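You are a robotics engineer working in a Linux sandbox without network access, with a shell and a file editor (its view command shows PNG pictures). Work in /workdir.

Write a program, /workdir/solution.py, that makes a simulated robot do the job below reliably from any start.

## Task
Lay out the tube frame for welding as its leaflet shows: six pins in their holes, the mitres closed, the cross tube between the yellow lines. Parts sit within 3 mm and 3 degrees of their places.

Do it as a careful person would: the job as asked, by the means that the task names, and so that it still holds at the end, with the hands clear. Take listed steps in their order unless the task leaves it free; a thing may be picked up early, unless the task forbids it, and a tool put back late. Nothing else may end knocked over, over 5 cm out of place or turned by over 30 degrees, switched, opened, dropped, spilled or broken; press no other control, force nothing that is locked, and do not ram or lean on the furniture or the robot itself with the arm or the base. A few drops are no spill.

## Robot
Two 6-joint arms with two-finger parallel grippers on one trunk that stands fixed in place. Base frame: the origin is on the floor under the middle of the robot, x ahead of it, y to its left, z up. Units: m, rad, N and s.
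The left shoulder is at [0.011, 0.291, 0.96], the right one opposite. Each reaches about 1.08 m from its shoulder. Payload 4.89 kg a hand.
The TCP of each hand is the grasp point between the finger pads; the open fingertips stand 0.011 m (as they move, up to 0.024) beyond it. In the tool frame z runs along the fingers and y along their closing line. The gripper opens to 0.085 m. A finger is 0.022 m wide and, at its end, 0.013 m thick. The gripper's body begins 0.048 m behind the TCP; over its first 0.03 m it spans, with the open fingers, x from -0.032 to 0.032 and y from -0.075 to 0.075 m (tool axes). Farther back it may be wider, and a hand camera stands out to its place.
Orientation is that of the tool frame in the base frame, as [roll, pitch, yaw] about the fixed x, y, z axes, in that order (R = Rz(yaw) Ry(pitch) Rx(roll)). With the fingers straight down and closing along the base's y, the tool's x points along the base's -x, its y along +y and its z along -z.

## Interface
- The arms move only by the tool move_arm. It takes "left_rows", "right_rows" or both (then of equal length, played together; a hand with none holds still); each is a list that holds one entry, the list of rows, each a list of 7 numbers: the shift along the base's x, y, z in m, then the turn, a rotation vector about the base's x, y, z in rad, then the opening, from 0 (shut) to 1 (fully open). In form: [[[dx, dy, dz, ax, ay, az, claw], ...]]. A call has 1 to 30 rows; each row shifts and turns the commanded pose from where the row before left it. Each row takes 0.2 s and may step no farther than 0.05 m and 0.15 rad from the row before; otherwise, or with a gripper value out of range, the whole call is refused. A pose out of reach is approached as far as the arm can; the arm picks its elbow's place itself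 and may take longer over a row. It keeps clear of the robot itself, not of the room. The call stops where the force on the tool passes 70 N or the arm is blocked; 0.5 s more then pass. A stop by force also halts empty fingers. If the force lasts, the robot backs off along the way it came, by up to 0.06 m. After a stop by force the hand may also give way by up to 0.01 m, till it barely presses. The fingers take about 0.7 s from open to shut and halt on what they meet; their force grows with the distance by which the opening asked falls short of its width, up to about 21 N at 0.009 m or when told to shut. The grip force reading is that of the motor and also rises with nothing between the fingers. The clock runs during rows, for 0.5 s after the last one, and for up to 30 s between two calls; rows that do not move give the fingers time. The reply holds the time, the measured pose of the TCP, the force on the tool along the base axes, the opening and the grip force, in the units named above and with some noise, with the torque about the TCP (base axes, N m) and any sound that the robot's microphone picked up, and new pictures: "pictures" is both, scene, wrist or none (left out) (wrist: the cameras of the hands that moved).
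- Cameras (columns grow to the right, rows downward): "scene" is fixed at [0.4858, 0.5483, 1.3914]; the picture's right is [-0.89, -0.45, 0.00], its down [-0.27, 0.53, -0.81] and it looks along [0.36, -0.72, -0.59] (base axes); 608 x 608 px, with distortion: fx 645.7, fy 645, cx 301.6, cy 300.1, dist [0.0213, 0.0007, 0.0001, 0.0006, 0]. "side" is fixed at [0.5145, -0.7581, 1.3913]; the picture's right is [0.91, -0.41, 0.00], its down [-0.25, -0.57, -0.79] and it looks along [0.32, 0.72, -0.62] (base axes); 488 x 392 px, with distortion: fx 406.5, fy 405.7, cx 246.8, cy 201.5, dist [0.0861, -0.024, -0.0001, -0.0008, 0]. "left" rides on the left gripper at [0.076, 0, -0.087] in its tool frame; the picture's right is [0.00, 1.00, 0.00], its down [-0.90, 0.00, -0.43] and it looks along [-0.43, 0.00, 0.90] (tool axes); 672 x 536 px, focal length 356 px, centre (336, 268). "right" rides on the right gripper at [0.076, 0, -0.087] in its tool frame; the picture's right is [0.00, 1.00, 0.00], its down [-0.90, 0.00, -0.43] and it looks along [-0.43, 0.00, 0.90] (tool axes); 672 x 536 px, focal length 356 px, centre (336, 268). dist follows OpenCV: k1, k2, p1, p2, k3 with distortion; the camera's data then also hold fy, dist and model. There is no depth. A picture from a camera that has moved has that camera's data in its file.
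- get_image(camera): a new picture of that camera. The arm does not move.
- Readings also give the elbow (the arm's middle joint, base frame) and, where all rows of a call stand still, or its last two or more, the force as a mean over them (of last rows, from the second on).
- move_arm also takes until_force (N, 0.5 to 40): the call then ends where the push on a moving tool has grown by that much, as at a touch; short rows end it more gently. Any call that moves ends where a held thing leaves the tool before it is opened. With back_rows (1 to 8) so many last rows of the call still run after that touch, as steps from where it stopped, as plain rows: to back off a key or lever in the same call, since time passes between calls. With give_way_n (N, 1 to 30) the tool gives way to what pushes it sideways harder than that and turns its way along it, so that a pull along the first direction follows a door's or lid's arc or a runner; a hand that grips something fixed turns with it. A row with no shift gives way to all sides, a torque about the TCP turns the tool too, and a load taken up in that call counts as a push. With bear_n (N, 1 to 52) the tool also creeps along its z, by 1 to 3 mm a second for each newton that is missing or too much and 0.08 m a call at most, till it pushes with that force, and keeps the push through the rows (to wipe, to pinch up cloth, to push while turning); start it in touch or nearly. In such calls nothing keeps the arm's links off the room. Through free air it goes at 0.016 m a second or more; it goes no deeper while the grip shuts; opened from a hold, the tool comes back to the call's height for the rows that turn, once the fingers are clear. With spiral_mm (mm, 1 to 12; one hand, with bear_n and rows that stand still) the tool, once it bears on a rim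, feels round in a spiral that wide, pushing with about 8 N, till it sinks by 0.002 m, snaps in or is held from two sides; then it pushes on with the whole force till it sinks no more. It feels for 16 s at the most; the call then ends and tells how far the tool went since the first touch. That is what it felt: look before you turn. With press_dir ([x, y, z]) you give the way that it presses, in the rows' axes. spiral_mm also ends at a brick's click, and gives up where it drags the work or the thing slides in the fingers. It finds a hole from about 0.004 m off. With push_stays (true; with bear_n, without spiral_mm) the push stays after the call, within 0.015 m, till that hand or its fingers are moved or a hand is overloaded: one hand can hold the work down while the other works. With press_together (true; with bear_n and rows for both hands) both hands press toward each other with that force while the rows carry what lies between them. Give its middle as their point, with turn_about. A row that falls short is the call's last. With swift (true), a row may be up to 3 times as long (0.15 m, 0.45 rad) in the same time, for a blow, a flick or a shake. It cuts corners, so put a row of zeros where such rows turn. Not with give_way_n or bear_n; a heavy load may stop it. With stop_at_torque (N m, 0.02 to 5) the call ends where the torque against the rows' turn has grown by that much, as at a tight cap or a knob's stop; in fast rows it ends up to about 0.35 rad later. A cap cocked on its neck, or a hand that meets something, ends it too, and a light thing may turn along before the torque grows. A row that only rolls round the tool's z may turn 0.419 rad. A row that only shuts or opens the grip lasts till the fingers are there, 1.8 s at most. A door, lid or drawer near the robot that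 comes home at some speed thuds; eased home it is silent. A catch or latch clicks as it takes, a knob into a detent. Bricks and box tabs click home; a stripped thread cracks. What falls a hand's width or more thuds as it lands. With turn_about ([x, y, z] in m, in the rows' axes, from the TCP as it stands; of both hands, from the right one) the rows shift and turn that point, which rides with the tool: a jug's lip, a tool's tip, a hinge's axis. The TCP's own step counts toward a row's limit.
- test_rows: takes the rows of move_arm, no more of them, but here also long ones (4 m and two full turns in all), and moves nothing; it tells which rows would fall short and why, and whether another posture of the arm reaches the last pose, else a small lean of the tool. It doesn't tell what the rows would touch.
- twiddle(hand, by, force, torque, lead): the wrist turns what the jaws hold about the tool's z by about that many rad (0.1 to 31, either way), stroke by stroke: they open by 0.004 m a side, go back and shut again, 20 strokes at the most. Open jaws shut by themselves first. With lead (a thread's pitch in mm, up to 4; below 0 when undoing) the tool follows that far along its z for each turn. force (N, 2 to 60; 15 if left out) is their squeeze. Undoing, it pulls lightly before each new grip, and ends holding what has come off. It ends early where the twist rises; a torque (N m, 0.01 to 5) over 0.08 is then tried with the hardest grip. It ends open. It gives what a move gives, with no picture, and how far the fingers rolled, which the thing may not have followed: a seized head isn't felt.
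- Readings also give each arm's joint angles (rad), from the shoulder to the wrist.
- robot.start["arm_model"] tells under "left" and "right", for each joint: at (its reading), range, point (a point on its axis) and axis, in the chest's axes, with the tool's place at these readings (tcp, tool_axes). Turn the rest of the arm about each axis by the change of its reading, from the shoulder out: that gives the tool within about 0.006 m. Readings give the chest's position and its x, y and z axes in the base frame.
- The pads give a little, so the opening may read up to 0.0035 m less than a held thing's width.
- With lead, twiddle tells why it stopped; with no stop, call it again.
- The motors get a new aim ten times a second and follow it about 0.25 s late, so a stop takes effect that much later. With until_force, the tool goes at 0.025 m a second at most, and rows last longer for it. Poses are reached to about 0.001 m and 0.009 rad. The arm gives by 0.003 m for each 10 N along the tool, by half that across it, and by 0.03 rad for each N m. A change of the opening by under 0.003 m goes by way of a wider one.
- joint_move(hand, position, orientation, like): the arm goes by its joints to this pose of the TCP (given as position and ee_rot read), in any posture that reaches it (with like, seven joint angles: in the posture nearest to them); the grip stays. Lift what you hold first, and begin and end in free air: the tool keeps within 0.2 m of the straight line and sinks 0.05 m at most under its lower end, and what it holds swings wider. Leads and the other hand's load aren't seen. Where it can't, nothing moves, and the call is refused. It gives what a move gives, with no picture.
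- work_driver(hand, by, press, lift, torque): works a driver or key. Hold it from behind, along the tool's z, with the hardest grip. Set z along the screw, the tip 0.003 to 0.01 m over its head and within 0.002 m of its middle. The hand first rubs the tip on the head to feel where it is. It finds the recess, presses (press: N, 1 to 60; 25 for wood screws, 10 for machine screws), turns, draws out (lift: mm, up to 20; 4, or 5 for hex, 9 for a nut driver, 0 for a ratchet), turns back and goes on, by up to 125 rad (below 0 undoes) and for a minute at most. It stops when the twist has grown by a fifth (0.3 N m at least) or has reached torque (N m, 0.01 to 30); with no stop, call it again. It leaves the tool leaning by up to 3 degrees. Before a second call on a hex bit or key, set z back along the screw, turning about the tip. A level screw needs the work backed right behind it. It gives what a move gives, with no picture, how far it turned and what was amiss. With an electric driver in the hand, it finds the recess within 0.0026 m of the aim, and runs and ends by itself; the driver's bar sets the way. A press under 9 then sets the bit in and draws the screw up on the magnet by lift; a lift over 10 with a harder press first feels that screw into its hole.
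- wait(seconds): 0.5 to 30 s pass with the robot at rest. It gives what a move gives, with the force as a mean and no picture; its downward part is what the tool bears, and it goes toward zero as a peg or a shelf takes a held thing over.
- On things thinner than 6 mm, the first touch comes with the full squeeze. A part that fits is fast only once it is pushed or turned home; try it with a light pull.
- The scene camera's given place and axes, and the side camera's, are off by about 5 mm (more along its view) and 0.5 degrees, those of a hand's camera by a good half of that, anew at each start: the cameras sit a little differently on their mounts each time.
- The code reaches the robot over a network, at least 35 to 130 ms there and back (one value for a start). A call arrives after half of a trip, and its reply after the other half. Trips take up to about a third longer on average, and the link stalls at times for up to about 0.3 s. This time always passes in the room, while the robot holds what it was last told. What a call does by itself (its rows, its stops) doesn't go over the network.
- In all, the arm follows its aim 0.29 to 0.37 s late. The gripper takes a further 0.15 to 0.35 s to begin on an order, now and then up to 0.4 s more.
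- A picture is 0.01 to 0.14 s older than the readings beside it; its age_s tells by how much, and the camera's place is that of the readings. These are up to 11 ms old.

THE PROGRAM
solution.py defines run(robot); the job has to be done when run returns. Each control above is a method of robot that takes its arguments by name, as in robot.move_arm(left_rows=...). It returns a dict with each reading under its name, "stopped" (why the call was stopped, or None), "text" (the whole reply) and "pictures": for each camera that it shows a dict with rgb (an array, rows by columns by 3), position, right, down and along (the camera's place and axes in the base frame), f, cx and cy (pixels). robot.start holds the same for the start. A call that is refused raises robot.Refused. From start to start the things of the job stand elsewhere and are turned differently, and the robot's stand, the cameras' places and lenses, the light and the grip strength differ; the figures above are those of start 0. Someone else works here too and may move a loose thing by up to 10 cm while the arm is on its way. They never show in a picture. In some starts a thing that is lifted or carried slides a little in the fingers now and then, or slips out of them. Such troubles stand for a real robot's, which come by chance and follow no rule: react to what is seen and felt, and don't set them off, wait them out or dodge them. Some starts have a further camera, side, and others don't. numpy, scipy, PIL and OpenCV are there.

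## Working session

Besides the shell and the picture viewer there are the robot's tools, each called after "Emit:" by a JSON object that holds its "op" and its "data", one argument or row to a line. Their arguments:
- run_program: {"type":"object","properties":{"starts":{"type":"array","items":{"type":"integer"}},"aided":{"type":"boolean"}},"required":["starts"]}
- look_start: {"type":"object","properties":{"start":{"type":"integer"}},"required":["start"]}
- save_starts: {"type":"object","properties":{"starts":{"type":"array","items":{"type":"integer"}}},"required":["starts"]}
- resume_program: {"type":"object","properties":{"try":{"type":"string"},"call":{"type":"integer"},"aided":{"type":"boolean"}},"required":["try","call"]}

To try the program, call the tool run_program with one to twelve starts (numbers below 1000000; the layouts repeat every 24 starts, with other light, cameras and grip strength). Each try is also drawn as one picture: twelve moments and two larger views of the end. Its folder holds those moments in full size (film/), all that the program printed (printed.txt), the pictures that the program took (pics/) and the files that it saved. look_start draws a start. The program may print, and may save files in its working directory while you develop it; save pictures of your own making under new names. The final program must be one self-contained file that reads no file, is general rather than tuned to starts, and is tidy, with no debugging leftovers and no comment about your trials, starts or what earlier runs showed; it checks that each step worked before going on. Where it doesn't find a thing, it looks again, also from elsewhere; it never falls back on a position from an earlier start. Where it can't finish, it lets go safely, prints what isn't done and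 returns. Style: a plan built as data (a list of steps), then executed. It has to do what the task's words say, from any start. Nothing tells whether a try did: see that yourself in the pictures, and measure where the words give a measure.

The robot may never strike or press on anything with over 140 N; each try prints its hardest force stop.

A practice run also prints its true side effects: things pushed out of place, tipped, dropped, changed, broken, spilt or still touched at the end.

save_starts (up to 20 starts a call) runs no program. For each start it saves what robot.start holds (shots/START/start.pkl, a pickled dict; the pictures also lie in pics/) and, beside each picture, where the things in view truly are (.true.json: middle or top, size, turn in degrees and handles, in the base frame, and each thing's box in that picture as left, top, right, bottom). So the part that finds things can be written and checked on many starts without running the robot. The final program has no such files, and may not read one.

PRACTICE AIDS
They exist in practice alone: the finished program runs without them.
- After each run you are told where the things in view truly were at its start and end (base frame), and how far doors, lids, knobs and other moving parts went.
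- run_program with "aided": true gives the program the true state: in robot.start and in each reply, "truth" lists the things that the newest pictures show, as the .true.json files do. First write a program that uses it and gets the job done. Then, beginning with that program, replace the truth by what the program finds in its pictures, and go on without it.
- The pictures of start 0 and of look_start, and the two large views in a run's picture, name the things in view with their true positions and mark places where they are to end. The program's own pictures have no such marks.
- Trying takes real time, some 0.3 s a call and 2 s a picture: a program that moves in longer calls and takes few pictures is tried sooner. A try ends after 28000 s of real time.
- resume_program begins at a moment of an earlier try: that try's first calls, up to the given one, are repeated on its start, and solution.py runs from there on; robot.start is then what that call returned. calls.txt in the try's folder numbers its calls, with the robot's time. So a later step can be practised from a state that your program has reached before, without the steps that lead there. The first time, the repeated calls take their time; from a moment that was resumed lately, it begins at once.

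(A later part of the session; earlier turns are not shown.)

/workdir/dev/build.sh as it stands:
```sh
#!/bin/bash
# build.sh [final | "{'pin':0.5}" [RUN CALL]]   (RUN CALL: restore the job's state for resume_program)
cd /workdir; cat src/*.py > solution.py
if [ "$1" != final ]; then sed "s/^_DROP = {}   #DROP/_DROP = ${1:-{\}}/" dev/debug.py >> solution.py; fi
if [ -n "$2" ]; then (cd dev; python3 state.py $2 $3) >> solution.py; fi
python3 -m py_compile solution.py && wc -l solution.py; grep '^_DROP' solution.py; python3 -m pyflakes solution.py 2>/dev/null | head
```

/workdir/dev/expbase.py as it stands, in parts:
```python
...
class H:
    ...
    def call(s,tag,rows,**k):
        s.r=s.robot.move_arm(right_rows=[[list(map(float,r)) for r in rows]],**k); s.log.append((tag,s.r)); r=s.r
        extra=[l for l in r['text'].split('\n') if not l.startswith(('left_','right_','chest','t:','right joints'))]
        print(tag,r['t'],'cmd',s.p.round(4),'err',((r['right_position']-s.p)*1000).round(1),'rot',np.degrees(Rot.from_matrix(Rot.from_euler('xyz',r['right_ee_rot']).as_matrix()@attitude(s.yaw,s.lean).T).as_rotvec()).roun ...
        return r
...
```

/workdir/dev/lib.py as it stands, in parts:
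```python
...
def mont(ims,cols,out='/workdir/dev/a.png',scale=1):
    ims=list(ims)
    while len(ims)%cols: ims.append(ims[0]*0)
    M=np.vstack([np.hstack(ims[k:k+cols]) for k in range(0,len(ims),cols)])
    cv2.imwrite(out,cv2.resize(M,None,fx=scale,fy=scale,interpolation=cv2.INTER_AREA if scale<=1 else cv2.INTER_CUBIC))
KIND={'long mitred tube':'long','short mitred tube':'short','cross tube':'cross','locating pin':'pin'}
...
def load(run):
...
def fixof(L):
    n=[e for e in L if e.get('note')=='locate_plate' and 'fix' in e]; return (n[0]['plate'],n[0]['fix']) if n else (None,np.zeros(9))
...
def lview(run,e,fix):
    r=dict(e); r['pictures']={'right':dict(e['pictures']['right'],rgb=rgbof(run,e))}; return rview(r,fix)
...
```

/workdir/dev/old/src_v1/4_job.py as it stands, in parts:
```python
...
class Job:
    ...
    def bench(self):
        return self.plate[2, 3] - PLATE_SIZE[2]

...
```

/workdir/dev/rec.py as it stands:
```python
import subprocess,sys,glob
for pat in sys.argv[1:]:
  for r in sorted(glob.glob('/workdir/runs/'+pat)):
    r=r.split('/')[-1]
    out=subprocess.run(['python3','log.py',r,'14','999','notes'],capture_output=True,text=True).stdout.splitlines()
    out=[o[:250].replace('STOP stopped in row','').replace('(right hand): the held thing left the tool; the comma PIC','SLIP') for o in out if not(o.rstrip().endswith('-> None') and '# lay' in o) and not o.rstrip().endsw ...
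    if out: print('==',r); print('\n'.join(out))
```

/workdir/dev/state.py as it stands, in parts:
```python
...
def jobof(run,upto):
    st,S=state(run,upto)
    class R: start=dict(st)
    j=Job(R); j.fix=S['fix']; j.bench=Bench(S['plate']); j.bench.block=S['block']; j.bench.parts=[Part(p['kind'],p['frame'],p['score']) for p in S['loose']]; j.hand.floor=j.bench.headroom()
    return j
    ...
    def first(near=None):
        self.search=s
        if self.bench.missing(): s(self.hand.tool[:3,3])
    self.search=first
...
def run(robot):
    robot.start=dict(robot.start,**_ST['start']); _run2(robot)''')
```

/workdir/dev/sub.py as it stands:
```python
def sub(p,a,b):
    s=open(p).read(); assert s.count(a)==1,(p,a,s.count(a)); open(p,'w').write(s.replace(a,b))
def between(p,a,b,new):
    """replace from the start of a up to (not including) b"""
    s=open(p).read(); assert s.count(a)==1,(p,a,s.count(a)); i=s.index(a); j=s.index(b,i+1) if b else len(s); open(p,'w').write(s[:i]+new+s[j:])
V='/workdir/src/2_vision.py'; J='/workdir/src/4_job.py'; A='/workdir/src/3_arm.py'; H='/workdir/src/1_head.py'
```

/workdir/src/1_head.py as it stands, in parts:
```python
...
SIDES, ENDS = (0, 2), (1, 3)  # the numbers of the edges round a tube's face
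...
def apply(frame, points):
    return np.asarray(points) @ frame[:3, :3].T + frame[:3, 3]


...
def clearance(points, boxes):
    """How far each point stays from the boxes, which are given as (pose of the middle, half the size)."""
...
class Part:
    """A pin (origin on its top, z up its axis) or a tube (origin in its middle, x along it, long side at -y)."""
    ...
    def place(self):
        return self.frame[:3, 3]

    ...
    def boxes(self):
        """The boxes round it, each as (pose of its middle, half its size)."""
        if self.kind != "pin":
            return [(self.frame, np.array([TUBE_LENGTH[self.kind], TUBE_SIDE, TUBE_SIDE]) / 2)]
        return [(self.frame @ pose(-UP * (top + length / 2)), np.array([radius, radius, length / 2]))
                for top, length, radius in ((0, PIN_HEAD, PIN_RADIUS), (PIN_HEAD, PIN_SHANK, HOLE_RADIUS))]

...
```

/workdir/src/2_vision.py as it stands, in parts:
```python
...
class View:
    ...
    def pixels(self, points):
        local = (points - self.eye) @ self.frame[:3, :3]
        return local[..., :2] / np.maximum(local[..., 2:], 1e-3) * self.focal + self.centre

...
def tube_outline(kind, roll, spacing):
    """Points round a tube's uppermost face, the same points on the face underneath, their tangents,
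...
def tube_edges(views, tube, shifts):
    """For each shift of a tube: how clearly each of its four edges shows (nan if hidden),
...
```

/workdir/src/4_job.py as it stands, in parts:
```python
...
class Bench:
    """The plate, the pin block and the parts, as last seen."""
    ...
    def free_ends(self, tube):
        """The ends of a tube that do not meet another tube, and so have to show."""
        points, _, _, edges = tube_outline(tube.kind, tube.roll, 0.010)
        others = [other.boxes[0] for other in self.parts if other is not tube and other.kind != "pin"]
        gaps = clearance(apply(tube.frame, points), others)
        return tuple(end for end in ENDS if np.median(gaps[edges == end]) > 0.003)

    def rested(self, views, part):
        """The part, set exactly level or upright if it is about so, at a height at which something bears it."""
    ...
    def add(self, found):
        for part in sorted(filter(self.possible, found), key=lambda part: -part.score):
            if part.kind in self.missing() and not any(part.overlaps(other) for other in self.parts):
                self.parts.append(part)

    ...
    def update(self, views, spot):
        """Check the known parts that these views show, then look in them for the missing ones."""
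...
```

```bash
cd /workdir/dev; python3 rec.py 022_start25 | sed -n '10,40p' | cut -c1-240; python3 - <<'EOF'
from state import *
def show(run,n,kind,near,upto):
    st,L=load(run); j=jobof(run,upto); v=lview(run,call(L,n),j.fix)
    p=min([p for p in j.bench.parts if p.kind==kind],key=lambda p:np.linalg.norm(p.place[:2]-near))
    im=v.rgb[:,:,::-1].astype('u1').copy(); top,foot,_,_=tube_outline(p.kind,p.roll,0.004)
    for u in v.pixels(apply(p.frame,top)): cv2.circle(im,(int(round(u[0])),int(round(u[1]))),0,(0,0,255),-1)
    cv2.putText(im,f'{run[-2:]} {n}',(5,20),0,0.7,(0,0,255),2); print(run,n,tube_edges([v],p,np.zeros((1,3))),j.bench.free_ends(p)); return im
mont([show('022_start25',446,'cross',(0.785,-0.085),445),show('022_start25',316,'short',(0.708,-0.3),310),show('022_start25',319,'cross',(0.77,-0.37),310),
 show('022_start42',676,'long',(0.71,0.085),675),show('022_start42',677,'long',(0.71,0.085),675),show('022_start42',678,'long',(0.71,0.085),675)],3,scale=0.8)
EOF
```

```text
143   # update 7s n=11 gone:  new: pin[743.4 -13.9 794.7]h-178.9/t90.0(0.90)
179   # update 6s n=11 gone:  new: pin[745.9 -21.6 794.7]h179.1/t90.0(0.85)
203 583s pick/steer [868.2 -330.4 791.3] y2 l8 F[0.2 0.1 0.5] o0.0  3 (right hand): the held thing left the tool; the comma
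208   # update 3s n=11 gone:  new: pin[863.0 -297.0 752.7]h92.1/t90.0(0.94)
214   # lay pin E5 -> Failed('the fingers met something on their way down') 
220   # update 9s n=11 gone:  new: pin[862.9 -296.9 752.7]h92.2/t90.0(0.93)
230 667s carry/travel [877.4 -161.8 880.8] y259 l29 F[0.2 0.6 -0.0] o35.1 STOP DEV the held thing left the tool PIC
236   # update 6s n=11 gone:  new: pin[1002.9 -125.5 752.7]h80.8/t90.0(0.93)
255   # update 6s n=11 gone:  new: pin[745.8 -23.6 794.7]h178.4/t90.0(0.86)
311 868s carry/travel [729.6 -240.3 879.5] y236 l14 F[-0.1 0.4 -0.2] o28.3 STOP DEV the held thing left the tool PIC
317   # update 20s n=10 gone: short[707.8 -298.7 749.7]h168.3/t0.0(0.76) long[862.4 -15.0 791.7]h90.2/t0.0(0.89) new: long[862.3 -17.4 791.7]h90.3/t0.0(0.66) long[731.5 -330.3 765.8]h35.0/t9.2(0.81)
320   # update 11s n=10 gone: cross[769.9 -372.5 749.7]h-0.5/t0.0(0.69) long[862.3 -17.4 791.7]h90.3/t0.0(0.66) new: long[862.3 -13.7 791.7]h90.1/t0.0(0.70) short[707.5 -295.3 749.7]h168.0/t0.0(0.67)
323   # update 3s n=11 gone: long[862.3 -13.7 791.7]h90.1/t0.0(0.70) short[707.5 -295.3 749.7]h168.0/t0.0(0.67) new: long[863.2 -17.0 791.7]h90.2/t0.0(0.71) short[709.4 -295.8 749.7]h167.8/t0.0(0.67) cross[770.5 -372.1 749.7]h-0.6/t0.0(0.84
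393   # lay short column F -> Failed('the part is no longer where it was') 
398   # update 1s n=11 gone:  new: short[677.1 -445.9 749.7]h-2.0/t0.0(0.85)
440 1169s carry/travel [786.2 -14.7 878.4] y0 l5 F[0.1 0.4 -0.1] o28.3 STOP DEV the held thing left the tool PIC
445   # update 15s n=11 gone: long[863.2 -17.0 791.7]h90.2/t0.0(0.71) new: long[862.7 -15.1 791.7]h90.2/t0.0(0.78) cross[785.5 -84.6 801.3]h-176.5/t8.0(0.68)
022_start25 446 (array([[0.8803, 0.2587, 0.8793, 0.9263]]), array([0.9999])) (1,)
022_start25 316 (array([[0.4626, 0.7404, 0.1421, 0.0697]]), array([0.9984])) (1, 3)
022_start25 319 (array([[0.8148, 0.6835, 0.66  , 0.2837]]), array([0.9995])) (1, 3)
022_start42 676 (array([[0.8084, 0.9132, 0.8936,    nan]]), array([0.9998])) (1, 3)
022_start42 677 (array([[0.5863, 0.9086, 0.7923, 0.3762]]), array([0.9966])) (1, 3)
022_start42 678 (array([[0.8187, 0.8702, 0.7473, 0.2928]]), array([0.999])) (1, 3)
```

View /workdir/dev/a.png

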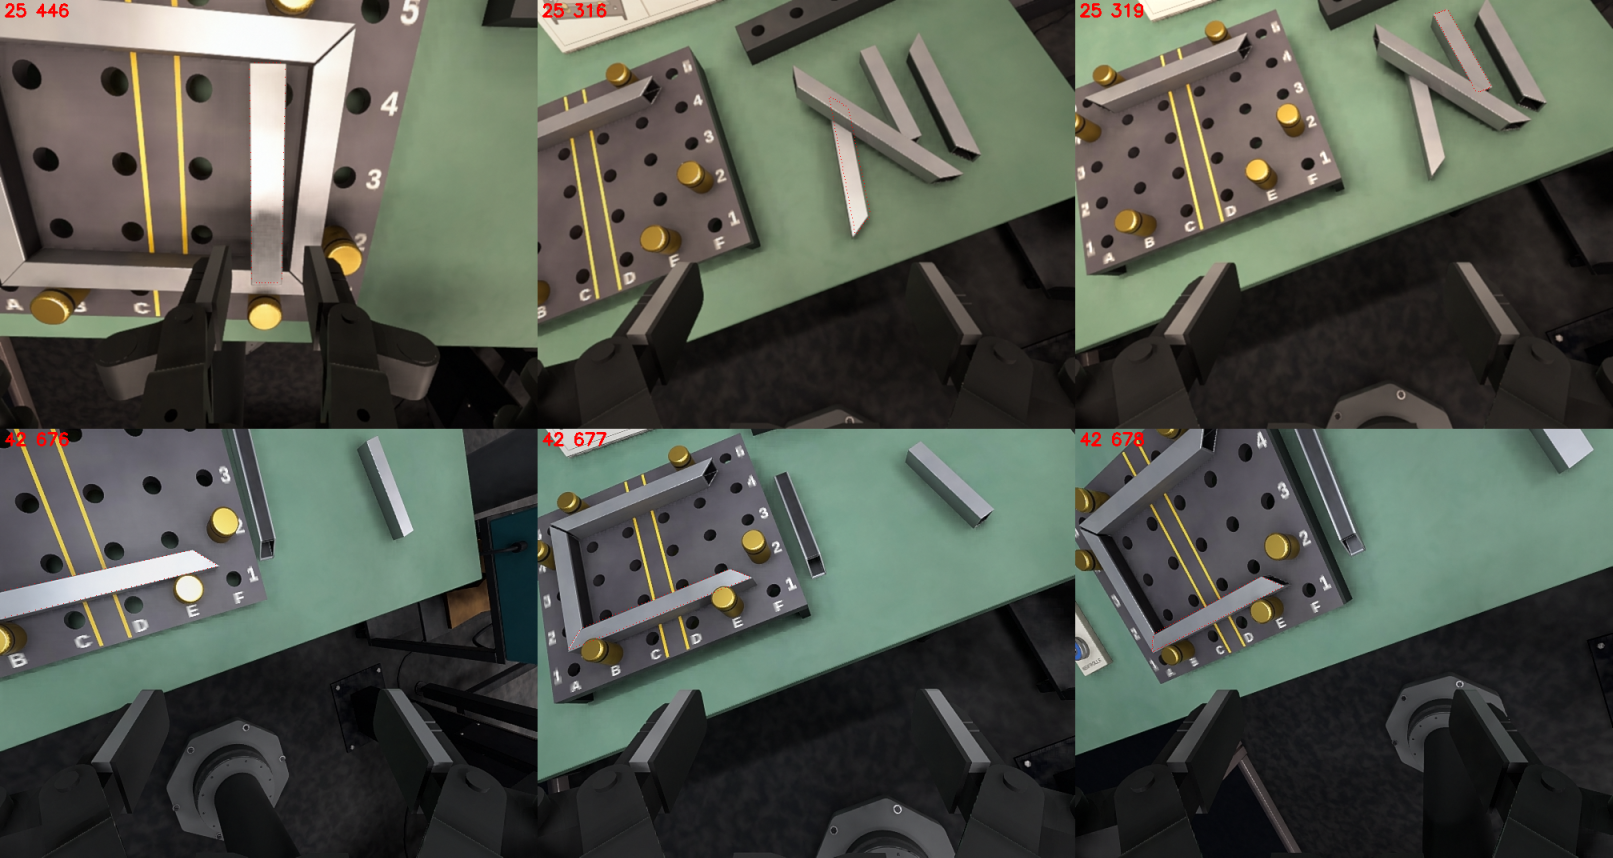

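```bash
cd /workdir/dev; cat > e.py <<'EOF'
from sub import *
between(J,'''    def free_ends(''','''    def rested(''','''    def free_ends(self, tube):
        """The ends of a tube that neither meet another tube nor lie on one, and so have to show."""
        top, foot, _, edges = tube_outline(tube.kind, tube.roll, 0.010)
        others = [other.boxes[0] for other in self.parts if other is not tube and other.kind != "pin"]
        gaps = np.minimum(*(clearance(apply(tube.frame, points), others) for points in (top, foot)))
        return tuple(end for end in ENDS if np.median(gaps[edges == end]) > 0.003)

''')
EOF
python3 e.py; ./build.sh
cat > t_upd.py <<'EOF'
# replay the updates in which something was missing, against the truth
from lib import *
from multiprocessing import Pool
def things(L,ns):
    T=[]
    for k in ns:
        for t in call(L,k).get('truth',[]):
            if t['name'] in KIND and not any(np.linalg.norm(np.array(t['centre'])-u['centre'])<0.005 for u in T): T.append(t)
    return T
mid=lambda p:apply(p.frame,(0,0,-0.026)) if p.kind=='pin' else p.place
def err(p,T): return min([np.linalg.norm(np.array(t['centre'])-mid(p)) for t in T if KIND[t['name']]==p.kind]+[9])
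f=lambda p:f"{p.kind}{(p.place*1000).round(1).tolist()} r{p.roll} s{p.score:.2f}"
def one(run):
    st,L=load(run); plate,fix=fixof(L); n=0; out=[]; scores=[]
    for e in L:
        n=e.get('n',n)
        if e.get('note')=='update' and e.get('loose') is not None:
            vs=[lview(run,call(L,k),fix) for k in (n-2,n-1,n)]; T=things(L,(n,n-1,n-2))
            b=Bench(plate); b.block=e['block']; b.parts=[Part(p['kind'],p['frame'],p['score']) for p in e['before']]
            new=[]; add=b.add
            def spy(found):
                k=len(b.parts); add(found); new.extend(b.parts[k:])
            b.add=spy; fp=find_fallen_pins; globals()['find_fallen_pins']=lambda *a:[]
            b.update(vs,plate[:3,3]); globals()['find_fallen_pins']=fp
            for p in new:
                if err(p,T)>0.004: out.append(f'{run} {n} PHANTOM {f(p)} err {err(p,T)*1e3:.1f}')
                elif p.kind!='pin': scores.append(p.score)
            was=sum(p['kind']!='pin' for p in e['loose']); now=sum(p.kind!='pin' for p in b.parts)
            if now!=was: out.append(f'{run} {n} tubes known: was {was} now {now}')
    return out+[f'{run} found {len(scores)}, lowest {np.sort(scores)[:4].round(2)}']
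if __name__=='__main__':
    for o in Pool(2).map(one,[r.split('/')[-1] for r in sorted(glob.glob('/workdir/runs/'+sys.argv[1]))],1): print('\n'.join(o))
EOF
time python3 t_upd.py '022_*'
```

```text
1528 solution.py
_DROP = {}
022_start25 found 10, lowest [0.67 0.68 0.78 0.8 ]
022_start26 found 11, lowest [0.79 0.82 0.82 0.84]
022_start27 found 7, lowest [0.74 0.79 0.8  0.83]
022_start31 found 9, lowest [0.78 0.78 0.81 0.82]
022_start40 found 9, lowest [0.83 0.83 0.83 0.84]
022_start41 found 12, lowest [0.7  0.79 0.8  0.81]
022_start42 462 tubes known: was 5 now 4
022_start42 675 tubes known: was 3 now 4
022_start42 678 tubes known: was 5 now 4
022_start42 697 tubes known: was 5 now 4
022_start42 found 23, lowest [0.59 0.61 0.66 0.71]
022_start43 58 PHANTOM pin[830.9, -126.1, 795.9] r0 s0.67 err 4.2
022_start43 found 9, lowest [0.82 0.84 0.85 0.85]
real	5m26.118s
user	9m30.533s
sys	0m1.574s
```

```bash
cd /workdir/dev; sed -i 's/        if self.bench.missing(): s(self.hand.tool\[:3,3\])/        s(self.hand.tool[:3,3])/' state.py; python3 log.py 022_start42 300 309 | cut -c1-160; ./build.sh "{}" 022_start42 306
```

```text
300 783s pick/steer [795.4 -220.0 769.7] y175 l18 F[0.1 0.2 -0.1] o32.3
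301 785s pick/set_jaws [795.4 -220.0 769.7] y175 l18 F[-0.2 0.2 0.3] o20.0 PIC <short [7 0 -20] y175 t0>
302 787s pick/steer [795.2 -220.0 782.0] y175 l18 F[-0.2 -0.3 -1.8] o20.0
303 789s pick/steer [795.5 -220.2 795.1] y175 l18 F[-0.3 -0.1 -1.5] o20.0
303   # pick  -> short[-0.1 0.0 20.9]h-179.6/t161.7(0.88) 
304 793s carry/travel [783.3 89.9 880.0] y180 l18 F[0.1 0.1 0.2] o28.2 STOP DEV the held thing left the tool PIC
304   # lay short column A -> Failed('the part slipped out of the fingers') 
305 794s complete/let_go [783.4 89.9 909.8] y180 l18 F[0.0 0.1 0.1] o0.2
306 796s let_go/travel [783.4 89.9 909.7] y180 l18 F[-0.2 -0.0 0.1] o0.2
307 798s look/travel [710.1 155.3 957.0] y163 l22 F[-0.8 -0.4 0.3] o85.0 PIC
308 800s look/travel [645.2 103.6 945.3] y160 l39 F[-0.5 -0.1 0.2] o85.0 PIC
309 802s look/travel [721.5 43.5 969.8] y155 l8 F[0.2 0.1 -0.2] o85.0 PIC
309   # update 8s n=11 gone: long[863.0 85.6 791.8]h89.9/t0.0(0.89) long[709.9 84.8 791.8]h-89.8/t0.0(0.91) new: long[713.6 86.5 791.8]h-89.7/t0.0(0.74) long[83
1543 solution.py
_DROP = {}
```

Emit:
{"op": "resume_program", "data": {
  "try": "022_start42",
  "call": 306,
  "aided": true
}}

```text
start 42: the program ran to its end; ended at 1629 s after 313 calls; force stops 0; side effects: none; picture: runs/023_start42/film.png
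truly, at the start (base frame, m): locating pin middle [0.97, -0.114, 0.77], turned -97.0 degrees; locating pin middle [0.964, -0.168, 0.77], turned -97.0 degrees; locating pin middle [0.957, -0.222, 0.77], turned -97.0 degrees; locating pin middle [0.951, -0.275, 0.77], turned -97.0 degrees; locating pin middle [0.945, -0.329, 0.77], turned -97.0 degrees; locating pin middle [0.938, -0.382, 0.77], turned -97.0 degrees; long mitred tube middle [0.749, -0.174, 0.75], turned -180.0 degrees; short mitred tube middle [0.801, -0.223, 0.75], turned -179.0 degrees; short mitred tube middle [0.795, -0.357, 0.75], turned -2.0 degrees; long mitred tube middle [0.729, -0.429, 0.75], turned 2.0 degrees; cross tube middle [0.751, -0.289, 0.75], turned 14.0 degrees
truly, at the end (base frame, m): locating pin middle [0.686, 0.16, 0.786], turned -77.0 degrees; locating pin middle [0.686, 0.01, 0.786], turned -77.0 degrees; locating pin middle [0.886, 0.01, 0.786], turned 129.0 degrees; locating pin middle [0.736, -0.04, 0.786], turned 56.0 degrees; locating pin middle [0.836, 0.21, 0.786], turned -14.0 degrees; locating pin middle [0.886, 0.16, 0.786], turned -79.0 degrees; long mitred tube middle [0.863, 0.085, 0.792], turned 90.0 degrees; short mitred tube middle [0.786, 0.185, 0.792], turned 180.0 degrees; short mitred tube middle [0.787, -0.015, 0.792], turned 0.0 degrees; long mitred tube middle [0.709, 0.085, 0.792], turned -90.0 degrees; cross tube middle [0.786, 0.085, 0.792], turned 180.0 degrees; black pin block middle [0.955, -0.249, 0.753], turned -97.0 degrees; new roll middle [0.766, 0.405, 0.758], turned -90.0 degrees; leaflet middle [1.131, -0.016, 0.873], turned -95.0 degrees; roll board middle [0.801, 0.405, 0.75], turned -90.0 degrees; new roll middle [0.846, 0.405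, 0.758], turned -90.0 degrees
The frame is laid out.
```

```bash
cd /workdir/dev; ./build.sh "{'pin':0.25,'long':0.6,'short':0.6,'cross':0.6}"; df -h /workdir | tail -1
```

```text
1528 solution.py
_DROP = {'pin':0.25,'long':0.6,'short':0.6,'cross':0.6}
/dev/vda        252G  2.7G   79G   4% /
```

Emit:
{"op": "run_program", "data": {
  "starts": [44,45,46,47,48,52,53,54],
  "aided": true
}}

```text
start 44: the program ran to its end; ended at 1009 s after 410 calls; force stops 0; side effects: none; picture: runs/024_start44/film.png
truly, at the start (base frame, m): locating pin middle [0.974, -0.155, 0.77], turned -96.0 degrees; locating pin middle [0.969, -0.209, 0.77], turned -96.0 degrees; locating pin middle [0.963, -0.263, 0.77], turned -96.0 degrees; locating pin middle [0.958, -0.317, 0.77], turned -96.0 degrees; locating pin middle [0.952, -0.37, 0.77], turned -96.0 degrees; locating pin middle [0.947, -0.424, 0.77], turned -96.0 degrees; long mitred tube middle [0.789, -0.135, 0.75], turned 169.0 degrees; short mitred tube middle [0.755, -0.193, 0.75], turned 179.0 degrees; short mitred tube middle [0.796, -0.315, 0.75], turned -7.0 degrees; long mitred tube middle [0.752, -0.393, 0.75], turned -9.0 degrees; cross tube middle [0.788, -0.258, 0.75], turned 11.0 degrees
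truly, at the end (base frame, m): locating pin middle [0.886, 0.01, 0.786], turned 92.0 degrees; locating pin middle [0.686, 0.16, 0.786], turned -64.0 degrees; locating pin middle [0.686, 0.01, 0.786], turned -75.0 degrees; locating pin middle [0.736, -0.04, 0.786], turned -76.0 degrees; locating pin middle [0.886, 0.16, 0.786], turned 104.0 degrees; locating pin middle [0.836, 0.21, 0.786], turned -27.0 degrees; long mitred tube middle [0.863, 0.085, 0.792], turned 90.0 degrees; short mitred tube middle [0.786, 0.185, 0.792], turned 180.0 degrees; short mitred tube middle [0.786, -0.015, 0.792], turned 0.0 degrees; long mitred tube middle [0.709, 0.085, 0.792], turned -90.0 degrees; cross tube middle [0.786, 0.085, 0.792], turned 180.0 degrees; new roll middle [0.766, 0.405, 0.758], turned -90.0 degrees; roll board middle [0.801, 0.405, 0.75], turned -90.0 degrees; new roll middle [0.846, 0.405, 0.758], turned -90.0 degrees; leaflet middle [1.147, 0.003, 0.873], turned -84.0 degrees
Looking again, because the part slipped out of the fingers.
Looking again, because the part slipped out of the fingers.
Looking again, because the part slipped out of the fingers.
Looking again, because the fingers met something on their way down.
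Looking again, because the fingers met something on their way down.
Looking again, because the part slipped out of the fingers.
Looking again, because the part slipped out of the fingers.
Looking again, because the part slipped out of the fingers.
The frame is laid out.

start 45: the program ran to its end; ended at 1204 s after 456 calls; force stops 0; side effects: none; picture: runs/024_start45/film.png
truly, at the start (base frame, m): locating pin middle [0.967, -0.134, 0.77], turned -94.0 degrees; locating pin middle [0.963, -0.188, 0.77], turned -94.0 degrees; locating pin middle [0.959, -0.242, 0.77], turned -94.0 degrees; locating pin middle [0.955, -0.296, 0.77], turned -94.0 degrees; locating pin middle [0.951, -0.35, 0.77], turned -94.0 degrees; locating pin middle [0.947, -0.404, 0.77], turned -94.0 degrees; long mitred tube middle [0.734, -0.118, 0.75], turned 178.0 degrees; short mitred tube middle [0.824, -0.209, 0.75], turned 160.0 degrees; short mitred tube middle [0.692, -0.361, 0.75], turned 4.0 degrees; long mitred tube middle [0.723, -0.419, 0.75], turned 4.0 degrees; cross tube middle [0.732, -0.3, 0.75], turned -17.0 degrees; new roll middle [0.766, 0.405, 0.758], turned -90.0 degrees; roll board middle [0.801, 0.405, 0.75], turned -90.0 degrees
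truly, at the end (base frame, m): locating pin middle [0.886, 0.01, 0.786], turned -34.0 degrees; locating pin middle [0.686, 0.16, 0.786], turned -64.0 degrees; locating pin middle [0.686, 0.01, 0.786], turned -80.0 degrees; locating pin middle [0.736, -0.04, 0.786], turned 77.0 degrees; locating pin middle [0.836, 0.21, 0.786], turned -111.0 degrees; locating pin middle [0.886, 0.16, 0.786], turned -64.0 degrees; long mitred tube middle [0.709, 0.085, 0.792], turned 90.0 degrees; short mitred tube middle [0.786, -0.015, 0.792], turned 180.0 degrees; short mitred tube middle [0.787, 0.185, 0.792], turned -180.0 degrees; long mitred tube middle [0.863, 0.086, 0.792], turned 90.0 degrees; cross tube middle [0.786, 0.085, 0.792], turned 0.0 degrees; leaflet middle [1.117, 0.057, 0.873], turned -91.0 degrees; new roll middle [0.766, 0.405, 0.758], turned -90.0 degrees; roll board middle [0.801, 0.405, 0.75], turned -90.0 degrees; black pin block middle [0.956, -0.269, 0.753], turned -94.0 degrees; new roll middle [0.846, 0.405, 0.758], turned -90.0 degrees
Looking again, because the part slipped out of the fingers.
Looking again, because the part slipped out of the fingers.
Looking again, because the part slipped out of the fingers.
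Looking again, because the part slipped out of the fingers.
Looking again, because the part slipped out of the fingers.
Looking again, because the part slipped out of the fingers.
Looking again, because the part slipped out of the fingers.
Looking again, because the part slipped out of the fingers.
The frame is laid out.

start 46: the program ran to its end; ended at 763 s after 333 calls; force stops 0; side effects: none; picture: runs/024_start46/film.png
truly, at the start (base frame, m): locating pin middle [0.921, -0.181, 0.77], turned -79.0 degrees; locating pin middle [0.931, -0.234, 0.77], turned -79.0 degrees; locating pin middle [0.941, -0.287, 0.77], turned -79.0 degrees; locating pin middle [0.951, -0.34, 0.77], turned -79.0 degrees; locating pin middle [0.962, -0.393, 0.77], turned -79.0 degrees; locating pin middle [0.972, -0.446, 0.77], turned -79.0 degrees; long mitred tube middle [0.745, -0.183, 0.75], turned 162.0 degrees; short mitred tube middle [0.794, -0.276, 0.75], turned 175.0 degrees; short mitred tube middle [0.728, -0.403, 0.75], turned 8.0 degrees; long mitred tube middle [0.728, -0.476, 0.75], turned 5.0 degrees; cross tube middle [0.769, -0.332, 0.75], turned -12.0 degrees
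truly, at the end (base frame, m): locating pin middle [0.686, 0.11, 0.786], turned -60.0 degrees; locating pin middle [0.686, -0.04, 0.786], turned -63.0 degrees; locating pin middle [0.736, -0.09, 0.786], turned -76.0 degrees; locating pin middle [0.836, 0.16, 0.786], turned -30.0 degrees; locating pin middle [0.886, 0.11, 0.786], turned -20.0 degrees; locating pin middle [0.886, -0.04, 0.786], turned -50.0 degrees; long mitred tube middle [0.863, 0.036, 0.792], turned 90.0 degrees; short mitred tube middle [0.786, 0.135, 0.792], turned -180.0 degrees; short mitred tube middle [0.786, -0.065, 0.792], turned 0.0 degrees; long mitred tube middle [0.709, 0.035, 0.792], turned -90.0 degrees; cross tube middle [0.786, 0.035, 0.792], turned 0.0 degrees; new roll middle [0.766, 0.355, 0.758], turned -90.0 degrees; black pin block middle [0.947, -0.313, 0.753], turned -79.0 degrees; roll board middle [0.801, 0.355, 0.75], turned -90.0 degrees; new roll middle [0.846, 0.355, 0.758], turned -90.0 degrees
Looking again, because the part slipped out of the fingers.
Looking again, because the part slipped out of the fingers.
Looking again, because the part slipped out of the fingers.
Looking again, because the part is no longer where it was.
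Looking again, because the part slipped out of the fingers.
The frame is laid out.

start 47: the program ran to its end; ended at 649 s after 226 calls; force stops 0; side effects: none; picture: runs/024_start47/film.png
truly, at the start (base frame, m): locating pin middle [0.92, -0.217, 0.77], turned -88.0 degrees; locating pin middle [0.922, -0.271, 0.77], turned -88.0 degrees; locating pin middle [0.924, -0.324, 0.77], turned -88.0 degrees; locating pin middle [0.926, -0.378, 0.77], turned -88.0 degrees; locating pin middle [0.928, -0.432, 0.77], turned -88.0 degrees; locating pin middle [0.93, -0.486, 0.77], turned -88.0 degrees; long mitred tube middle [0.731, -0.237, 0.75], turned 179.0 degrees; short mitred tube middle [0.766, -0.306, 0.75], turned 165.0 degrees; short mitred tube middle [0.756, -0.418, 0.75], turned 7.0 degrees; long mitred tube middle [0.712, -0.494, 0.75], turned -1.0 degrees; cross tube middle [0.751, -0.37, 0.75], turned 0.0 degrees; black pin block middle [0.925, -0.351, 0.753], turned -88.0 degrees
truly, at the end (base frame, m): locating pin middle [0.686, 0.06, 0.786], turned -69.0 degrees; locating pin middle [0.821, -0.201, 0.753], turned 119.0 degrees; locating pin middle [0.686, -0.09, 0.786], turned -68.0 degrees; locating pin middle [0.736, -0.14, 0.786], turned -67.0 degrees; locating pin middle [0.836, 0.11, 0.786], turned -49.0 degrees; locating pin middle [0.886, 0.06, 0.786], turned -37.0 degrees; long mitred tube middle [0.731, -0.237, 0.75], turned 178.0 degrees; short mitred tube middle [0.766, -0.306, 0.75], turned 165.0 degrees; short mitred tube middle [0.756, -0.418, 0.75], turned 7.0 degrees; long mitred tube middle [0.712, -0.494, 0.75], turned -1.0 degrees; cross tube middle [0.751, -0.37, 0.75], turned 0.0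 degrees; black pin block middle [0.924, -0.352, 0.753], turned -88.0 degrees
Looking again, because the part slipped out of the fingers.
Giving up, because a step keeps going wrong.
Not done: pin at E5, long at row 5, long at row 1, short at column A, short at column F, cross at yellow lines.

start 48: the program ran to its end; ended at 958 s after 376 calls; force stops 0; side effects: none; picture: runs/024_start48/film.png
truly, at the start (base frame, m): locating pin middle [0.947, -0.066, 0.77], turned -92.0 degrees; locating pin middle [0.945, -0.12, 0.77], turned -92.0 degrees; locating pin middle [0.944, -0.174, 0.77], turned -92.0 degrees; locating pin middle [0.942, -0.228, 0.77], turned -92.0 degrees; locating pin middle [0.94, -0.282, 0.77], turned -92.0 degrees; locating pin middle [0.938, -0.336, 0.77], turned -92.0 degrees; long mitred tube middle [0.785, -0.157, 0.75], turned 172.0 degrees; short mitred tube middle [0.718, -0.232, 0.75], turned 178.0 degrees; short mitred tube middle [0.784, -0.337, 0.75], turned 6.0 degrees; long mitred tube middle [0.843, -0.422, 0.75], turned -3.0 degrees; cross tube middle [0.799, -0.286, 0.75], turned 2.0 degrees; new roll middle [0.766, 0.405, 0.758], turned -90.0 degrees
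truly, at the end (base frame, m): locating pin middle [0.686, 0.16, 0.786], turned -74.0 degrees; locating pin middle [0.686, 0.01, 0.786], turned -78.0 degrees; locating pin middle [0.736, -0.04, 0.786], turned -81.0 degrees; locating pin middle [0.886, 0.01, 0.786], turned 138.0 degrees; locating pin middle [0.836, 0.21, 0.786], turned -13.0 degrees; locating pin middle [0.886, 0.16, 0.786], turned -64.0 degrees; long mitred tube middle [0.863, 0.085, 0.792], turned 90.0 degrees; short mitred tube middle [0.787, 0.185, 0.792], turned 180.0 degrees; short mitred tube middle [0.786, -0.015, 0.792], turned 0.0 degrees; long mitred tube middle [0.709, 0.085, 0.792], turned -90.0 degrees; cross tube middle [0.787, 0.085, 0.792], turned 180.0 degrees; black pin block middle [0.943, -0.201, 0.753], turned -92.0 degrees; new roll middle [0.766, 0.405, 0.758], turned -90.0 degrees; roll board middle [0.801, 0.405, 0.75], turned -90.0 degrees; new roll middle [0.846, 0.405, 0.758], turned -90.0 degrees; leaflet middle [1.143, -0.046, 0.873], turned -87.0 degrees
Looking again, because the part slipped out of the fingers.
Looking again, because the part slipped out of the fingers.
Looking again, because the part slipped out of the fingers.
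Looking again, because the part slipped out of the fingers.
Looking again, because the part is no longer where it was.
Looking again, because the part is no longer where it was.
Looking again, because the part is no longer where it was.
Looking again, because the part slipped out of the fingers.
The frame is laid out.

start 52: the program ran to its end; ended at 1019 s after 420 calls; force stops 0; side effects: none; picture: runs/024_start52/film.png
truly, at the start (base frame, m): locating pin middle [0.938, -0.154, 0.77], turned -85.0 degrees; locating pin middle [0.942, -0.208, 0.77], turned -85.0 degrees; locating pin middle [0.947, -0.262, 0.77], turned -85.0 degrees; locating pin middle [0.951, -0.315, 0.77], turned -85.0 degrees; locating pin middle [0.956, -0.369, 0.77], turned -85.0 degrees; locating pin middle [0.96, -0.423, 0.77], turned -85.0 degrees; long mitred tube middle [0.716, -0.145, 0.75], turned -174.0 degrees; short mitred tube middle [0.715, -0.204, 0.75], turned 172.0 degrees; short mitred tube middle [0.81, -0.358, 0.75], turned 22.0 degrees; long mitred tube middle [0.73, -0.437, 0.75], turned 1.0 degrees; cross tube middle [0.679, -0.268, 0.75], turned 4.0 degrees
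truly, at the end (base frame, m): locating pin middle [0.686, 0.16, 0.786], turned -65.0 degrees; locating pin middle [0.686, 0.01, 0.786], turned -66.0 degrees; locating pin middle [0.736, -0.04, 0.786], turned -65.0 degrees; locating pin middle [0.836, 0.21, 0.786], turned -57.0 degrees; locating pin middle [0.886, 0.16, 0.786], turned -16.0 degrees; locating pin middle [0.886, 0.01, 0.786], turned -55.0 degrees; long mitred tube middle [0.709, 0.085, 0.792], turned -90.0 degrees; short mitred tube middle [0.786, 0.186, 0.792], turned 180.0 degrees; short mitred tube middle [0.786, -0.015, 0.792], turned 180.0 degrees; long mitred tube middle [0.863, 0.085, 0.792], turned 90.0 degrees; cross tube middle [0.786, 0.085, 0.792], turned -180.0 degrees; leaflet middle [1.121, 0.056, 0.873], turned -92.0 degrees; new roll middle [0.766, 0.405, 0.758], turned -90.0 degrees; roll board middle [0.801, 0.405, 0.75], turned -90.0 degrees; new roll middle [0.846, 0.405, 0.758], turned -90.0 degrees
Looking again, because the part is no longer where it was.
Looking again, because the part slipped out of the fingers.
Looking again, because the fingers met something on their way down.
Looking again, because the fingers met something on their way down.
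Looking again, because the part slipped out of the fingers.
The frame is laid out.

start 53: the program ran to its end; ended at 1461 s after 526 calls; force stops 0; side effects: none; picture: runs/024_start53/film.png
truly, at the start (base frame, m): locating pin middle [0.958, -0.104, 0.77], turned -92.0 degrees; locating pin middle [0.955, -0.158, 0.77], turned -92.0 degrees; locating pin middle [0.953, -0.212, 0.77], turned -92.0 degrees; locating pin middle [0.951, -0.266, 0.77], turned -92.0 degrees; locating pin middle [0.949, -0.32, 0.77], turned -92.0 degrees; locating pin middle [0.946, -0.374, 0.77], turned -92.0 degrees; long mitred tube middle [0.751, -0.151, 0.75], turned -173.0 degrees; short mitred tube middle [0.78, -0.215, 0.75], turned 179.0 degrees; short mitred tube middle [0.799, -0.316, 0.75], turned 4.0 degrees; long mitred tube middle [0.72, -0.399, 0.75], turned 8.0 degrees; cross tube middle [0.752, -0.272, 0.75], turned -1.0 degrees; new roll middle [0.766, 0.405, 0.758], turned -90.0 degrees; roll board middle [0.801, 0.405, 0.75], turned -90.0 degrees; new roll middle [0.846, 0.405, 0.758], turned -90.0 degrees
truly, at the end (base frame, m): locating pin middle [0.686, 0.16, 0.786], turned -79.0 degrees; locating pin middle [0.686, 0.01, 0.786], turned -78.0 degrees; locating pin middle [0.736, -0.04, 0.786], turned -73.0 degrees; locating pin middle [0.836, 0.21, 0.786], turned -61.0 degrees; locating pin middle [0.886, 0.16, 0.786], turned -73.0 degrees; locating pin middle [0.886, 0.01, 0.786], turned -146.0 degrees; long mitred tube middle [0.863, 0.085, 0.792], turned 90.0 degrees; short mitred tube middle [0.787, -0.015, 0.792], turned 0.0 degrees; short mitred tube middle [0.786, 0.185, 0.792], turned -180.0 degrees; long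 mitred tube middle [0.709, 0.085, 0.792], turned -90.0 degrees; cross tube middle [0.787, 0.085, 0.792], turned -180.0 degrees; black pin block middle [0.952, -0.239, 0.753], turned -92.0 degrees; new roll middle [0.766, 0.405, 0.758], turned -90.0 degrees; leaflet middle [1.122, -0.104, 0.873], turned -98.0 degrees; roll board middle [0.801, 0.405, 0.75], turned -90.0 degrees; new roll middle [0.846, 0.405, 0.758], turned -90.0 degrees
Looking again, because the part slipped out of the fingers.
Looking again, because the part slipped out of the fingers.
Looking again, because the part slipped out of the fingers.
Looking again, because the fingers met something on their way down.
Looking again, because the part is no longer where it was.
The frame is laid out.

start 54: the program ran to its end; ended at 1211 s after 464 calls; force stops 0; side effects: none; picture: runs/024_start54/film.png
truly, at the start (base frame, m): locating pin middle [0.973, -0.079, 0.77], turned -101.0 degrees; locating pin middle [0.962, -0.132, 0.77], turned -101.0 degrees; locating pin middle [0.951, -0.185, 0.77], turned -101.0 degrees; locating pin middle [0.941, -0.238, 0.77], turned -101.0 degrees; locating pin middle [0.93, -0.291, 0.77], turned -101.0 degrees; locating pin middle [0.92, -0.344, 0.77], turned -101.0 degrees; long mitred tube middle [0.757, -0.129, 0.75], turned -174.0 degrees; short mitred tube middle [0.739, -0.192, 0.75], turned 172.0 degrees; short mitred tube middle [0.764, -0.326, 0.75], turned -1.0 degrees; long mitred tube middle [0.72, -0.372, 0.75], turned -2.0 degrees; cross tube middle [0.781, -0.251, 0.75], turned 8.0 degrees; air valve middle [0.18, -0.69, 1.079], turned to 0.0 degrees (shut 0.0, open 90.0)
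truly, at the end (base frame, m): locating pin middle [0.686, 0.16, 0.786], turned -75.0 degrees; locating pin middle [0.686, 0.01, 0.786], turned -79.0 degrees; locating pin middle [0.886, 0.01, 0.786], turned 82.0 degrees; locating pin middle [0.736, -0.04, 0.786], turned -80.0 degrees; locating pin middle [0.836, 0.21, 0.786], turned -76.0 degrees; locating pin middle [0.886, 0.16, 0.786], turned -14.0 degrees; long mitred tube middle [0.709, 0.085, 0.792], turned 90.0 degrees; short mitred tube middle [0.787, 0.185, 0.792], turned 180.0 degrees; short mitred tube middle [0.786, -0.015, 0.792], turned 0.0 degrees; long mitred tube middle [0.863, 0.085, 0.792], turned 90.0 degrees; cross tube middle [0.786, 0.085, 0.792], turned 180.0 degrees; black pin block middle [0.947, -0.212, 0.753], turned -102.0 degrees; leaflet middle [1.123, 0.057, 0.873], turned -89.0 degrees; new roll middle [0.766, 0.405, 0.758], turned -90.0 degrees; roll board middle [0.801, 0.405, 0.75], turned -90.0 degrees; new roll middle [0.846, 0.405, 0.758], turned -90.0 degrees
truly, parts that move: air valve turns from 0 (shut) to 90 (open) degrees: 0 at the start, 0 to 0 on the way, 0 at the end
Looking again, because the part slipped out of the fingers.
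Looking again, because the part slipped out of the fingers.
Looking again, because the part slipped out of the fingers.
Looking again, because the part slipped out of the fingers.
Looking again, because the part slipped out of the fingers.
Looking again, because the part slipped out of the fingers.
Looking again, because the part slipped out of the fingers.
The frame is laid out.
```

```bash
cd /workdir/dev; python3 rec.py '024_start47' '024_start44' '024_start52' '024_start53' '024_start48'| cut -c1-200 | grep -v "update.*gone:  new:  *$" | head -90
```

```text
== 024_start47
36 125s carry/travel [707.3 -103.7 884.1] y179 l35 F[-0.5 0.2 -0.0] o34.4 STOP DEV the held thing left the tool PIC
44   # update 4s n=10 gone: short[756.0 -417.8 750.0]h6.7/t0.0(0.85) new: short[754.5 -417.1 750.0]h6.9/t0.0(0.78)
50   # update 15s n=11 gone: short[754.5 -417.1 750.0]h6.9/t0.0(0.78) new: short[756.8 -417.2 750.0]h6.5/t0.0(0.84) pin[857.6 -204.8 753.0]h-151.0/t90.0(0.88)
125   # update 1s n=11 gone: pin[857.6 -204.8 753.0]h-151.0/t90.0(0.88) new: pin[842.0 -208.8 753.0]h-150.6/t90.0(0.91)
125   # drag  -> None 
134   # update 1s n=11 gone: pin[842.0 -208.8 753.0]h-150.6/t90.0(0.91) new: pin[826.2 -213.6 753.0]h-150.8/t90.0(0.90)
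134   # drag  -> None 
143   # update 1s n=11 gone: pin[826.2 -213.6 753.0]h-150.8/t90.0(0.90) new: pin[809.2 -214.2 753.0]h-151.2/t90.0(0.91)
143   # drag  -> None 
152   # update 0s n=11 gone: pin[809.2 -214.2 753.0]h-151.2/t90.0(0.91) new: pin[792.1 -214.5 753.0]h-150.6/t90.0(0.91)
152   # drag  -> None 
161   # update 1s n=11 gone: pin[792.1 -214.5 753.0]h-150.6/t90.0(0.91) new: pin[810.0 -213.5 753.0]h-151.1/t90.0(0.91)
161   # drag  -> None 
170   # update 1s n=11 gone: pin[810.0 -213.5 753.0]h-151.1/t90.0(0.91) new: pin[793.3 -213.8 753.0]h-151.1/t90.0(0.91)
170   # drag  -> None 
179   # update 1s n=11 gone: pin[793.3 -213.8 753.0]h-151.1/t90.0(0.91) new: pin[811.3 -213.0 753.0]h-151.0/t90.0(0.91)
179   # drag  -> None 
188   # update 1s n=11 gone: pin[811.3 -213.0 753.0]h-151.0/t90.0(0.91) new: pin[794.8 -214.3 753.0]h-151.4/t90.0(0.90)
188   # drag  -> None 
197   # update 0s n=11 gone: pin[794.8 -214.3 753.0]h-151.4/t90.0(0.90) new: pin[813.4 -213.5 753.0]h-150.1/t90.0(0.91)
197   # drag  -> None 
206   # update 1s n=11 gone: pin[813.4 -213.5 753.0]h-150.1/t90.0(0.91) new: pin[797.2 -214.8 753.0]h-150.3/t90.0(0.91)
206   # drag  -> None 
215   # update 1s n=11 gone: pin[797.2 -214.8 753.0]h-150.3/t90.0(0.91) new: pin[780.2 -214.8 753.0]h-151.3/t90.0(0.91)
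215   # drag  -> None 
224   # update 1s n=11 gone: pin[780.2 -214.8 753.0]h-151.3/t90.0(0.91) new: pin[797.9 -214.3 753.0]h-150.1/t90.0(0.91)
224   # drag  -> None 
== 024_start44
22 82s carry/travel [909.8 -83.7 880.4] y176 l34 F[-0.4 -0.1 0.0] o34.5 STOP DEV the held thing left the tool PIC
30   # update 9s n=11 gone:  new: pin[1057.6 -174.0 753.2]h-84.2/t90.0(0.86)
86 246s pick/steer [953.5 -371.7 821.8] y120 l35 F[0.2 -0.2 0.8] o0.0  3 (right hand): the held thing left the tool; the comma
91   # update 2s n=11 gone:  new: pin[952.3 -369.3 796.2]h0.0/t0.0(1.00)
100 279s carry/travel [890.1 -53.5 878.8] y182 l33 F[-0.2 0.5 -0.1] o34.7 STOP DEV the held thing left the tool PIC
105   # update 3s n=11 gone:  new: pin[950.3 -79.4 753.2]h25.5/t90.0(0.93)
131   # update 1s n=11 gone: pin[950.3 -79.4 753.2]h25.5/t90.0(0.93) new: pin[942.3 -87.8 753.2]h26.3/t90.0(0.92)
131   # drag  -> None 
136   # lay pin B5 -> Failed('the fingers met something on their way down') 
141   # update 5s n=11 gone:  new: pin[942.8 -87.7 753.2]h25.7/t90.0(0.94)
146   # lay pin B5 -> Failed('the fingers met something on their way down') 
151   # update 5s n=11 gone:  new: pin[942.7 -87.6 753.2]h26.0/t90.0(0.93)
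160 462s carry/travel [737.8 59.0 880.7] y135 l-21 F[-0.2 0.2 0.3] o33.9 STOP DEV the held thing left the tool PIC
165   # update 7s n=11 gone:  new: pin[747.6 45.3 795.2]h118.8/t90.0(0.89)
202   # update 5s n=11 gone:  new: pin[746.2 72.5 795.2]h178.1/t90.0(0.87)
326 838s carry/travel [787.0 -59.1 879.6] y178 l5 F[0.1 0.2 0.1] o28.3 STOP DEV the held thing left the tool PIC
331   # update 4s n=11 gone:  new: short[789.0 -141.5 750.2]h-3.2/t0.0(0.86)
372 936s carry/travel [785.4 85.4 879.2] y180 l4 F[-0.2 0.4 0.0] o28.4 STOP DEV the held thing left the tool PIC
377   # update 13s n=11 gone:  new: cross[786.3 56.4 792.2]h-40.0/t0.0(0.81)
== 024_start52
118   # lay long row 5 -> Failed('the part is no longer where it was') 
123   # update 2s n=11 gone:  new: long[792.6 -100.2 750.3]h-173.4/t0.0(0.80)
168   # update 4s n=11 gone: long[792.6 -100.2 750.3]h-173.4/t0.0(0.80) new: long[792.9 -128.3 750.3]h-173.7/t0.0(0.85)
168   # drag  -> None 
246 594s carry/travel [791.2 -62.7 879.6] y4 l5 F[0.1 0.4 -0.1] o28.3 STOP DEV the held thing left the tool PIC
251   # update 4s n=11 gone:  new: short[789.3 -110.8 750.3]h13.7/t90.0(0.87)
256   # lay short column F -> Failed('the fingers met something on their way down') 
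261   # update 4s n=11 gone: long[863.0 84.9 792.3]h90.1/t0.0(0.89) new: long[863.2 82.9 792.3]h89.7/t0.0(0.75) short[789.6 -110.8 750.3]h13.7/t90.0(0.85)
266   # lay short column F -> Failed('the fingers met something on their way down') 
271   # update 4s n=11 gone:  new: short[789.5 -110.8 750.3]h-166.3/t90.0(0.85)
290   # update 54s n=11 gone:  new: short[684.4 86.6 821.3]h-90.3/t1.2(0.82)
330 844s carry/travel [777.2 58.2 898.1] y167 l4 F[0.4 0.3 0.0] o28.4 STOP DEV the held thing left the tool PIC
335   # update 6s n=11 gone: long[863.2 82.9 792.3]h89.7/t0.0(0.75) short[785.3 -15.2 792.3]h-0.1/t0.0(0.91) new: long[862.8 84.4 792.3]h89.8/t0.0(0.87) short[784.4 -19.0 792.3]h-2.0/t0.0(0.72) cross[
353   # update 3s n=11 gone: short[784.4 -19.0 792.3]h-2.0/t0.0(0.72) new: short[785.2 -20.3 792.3]h-3.3/t0.0(0.75) cross[755.3 -136.3 750.3]h180.0/t0.0(0.88)
== 024_start53
99 258s carry/travel [886.0 11.0 880.2] y180 l35 F[0.1 0.3 0.2] o34.9 STOP DEV the held thing left the tool PIC
104   # update 6s n=11 gone:  new: pin[907.7 -77.3 794.9]h-104.5/t90.0(0.93)
194 461s carry/travel [780.9 42.8 879.2] y180 l18 F[0.3 0.5 -0.1] o28.4 STOP DEV the held thing left the tool PIC
199   # update 7s n=11 gone: long[863.1 85.7 791.9]h90.1/t0.0(0.88) new: short[800.5 -18.9 791.9]h89.7/t90.0(0.80) long[851.7 86.7 791.9]h82.5/t0.0(0.78)
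276 633s carry/travel [670.4 87.3 885.2] y90 l2 F[-0.2 -0.3 0.7] o28.3 STOP DEV the held thing left the tool PIC
281   # update 24s n=9 gone: long[709.1 86.1 791.9]h-89.9/t0.0(0.89) new: 
287   # update 72s n=9 gone: long[861.7 84.7 791.9]h89.2/t0.0(0.72) new: long[861.9 82.4 791.9]h89.2/t0.0(0.57)
290   # update 50s n=10 gone:  new: short[762.1 112.9 800.5]h-48.2/t11.2(0.78)
293   # update 35s n=10 gone: long[861.9 82.4 791.9]h89.2/t0.0(0.57) new: long[861.9 84.4 791.9]h89.1/t0.0(0.85)
299   # update 37s n=10 gone: long[861.9 84.4 791.9]h89.1/t0.0(0.85) short[762.1 112.9 800.5]h-48.2/t11.2(0.78) new: long[862.4 81.1 791.9]h89.2/t0.0(0.68) long[759.9 115.2 791.9]h-49.4/t0.0(0.61)
312   # lay long row 5 -> Failed('the fingers met something on their way down') 
318   # update 39s n=11 gone: long[759.9 115.2 791.9]h-49.4/t0.0(0.61) new: long[861.9 84.3 791.9]h89.2/t0.0(0.80) long[762.9 112.1 791.9]h-49.3/t0.0(0.60) short[828.3 93.0 806.5]h-82.2/t67.9(0.58)
327   # update 35s n=11 gone: short[785.4 186.2 791.9]h179.6/t0.0(0.87) long[762.9 112.1 791.9]h-49.3/t0.0(0.60) short[828.3 93.0 806.5]h-82.2/t67.9(0.58) new: short[787.6 187.4 791.9]h-179.9/t0.0(0.8
327   # drag  -> None 
346   # update 27s n=11 gone: short[833.1 93.4 795.4]h102.6/t74.3(0.61) new: short[755.8 -134.4 749.9]h-179.6/t0.0(0.82) short[830.5 92.2 806.0]h-77.9/t84.6(0.62)
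347   # lay long row 1 -> Failed('the part is no longer where it was') 
352   # update 5s n=11 gone: long[862.4 83.8 791.9]h89.6/t0.0(0.65) short[830.5 92.2 806.0]h-77.9/t84.6(0.62) new: long[862.4 85.8 791.9]h89.5/t0.0(0.65) short[829.8 94.2 805.7]h-78.1/t84.6(0.57) long
373   # update 18s n=11 gone:  new: short[680.5 84.1 821.9]h90.2/t0.0(0.81)
392   # update 3s n=11 gone:  new: short[755.8 -194.7 749.9]h-0.1/t0.0(0.83)
== 024_start48
38 120s carry/travel [686.4 9.3 880.6] y190 l35 F[-0.3 -0.2 0.2] o34.8 STOP DEV the held thing left the tool PIC
43   # update 6s n=11 gone:  new: pin[745.5 -21.9 833.8]h0.0/t0.0(0.92)
81 219s carry/travel [886.5 3.3 901.3] y186 l34 F[-0.1 0.2 -0.3] o34.8 STOP DEV the held thing left the tool PIC
86   # update 9s n=11 gone: long[784.0 -157.5 749.8]h171.7/t0.0(0.83) new: pin[839.8 -85.0 752.8]h1.2/t90.0(0.70) long[784.1 -162.3 749.8]h167.9/t0.0(0.87)
138   # update 6s n=11 gone:  new: pin[745.5 89.4 794.8]h-177.9/t90.0(0.89)
191 495s carry/travel [761.8 -112.4 879.1] y301 l13 F[0.1 0.5 -0.2] o28.1 STOP DEV the held thing left the tool PIC
```

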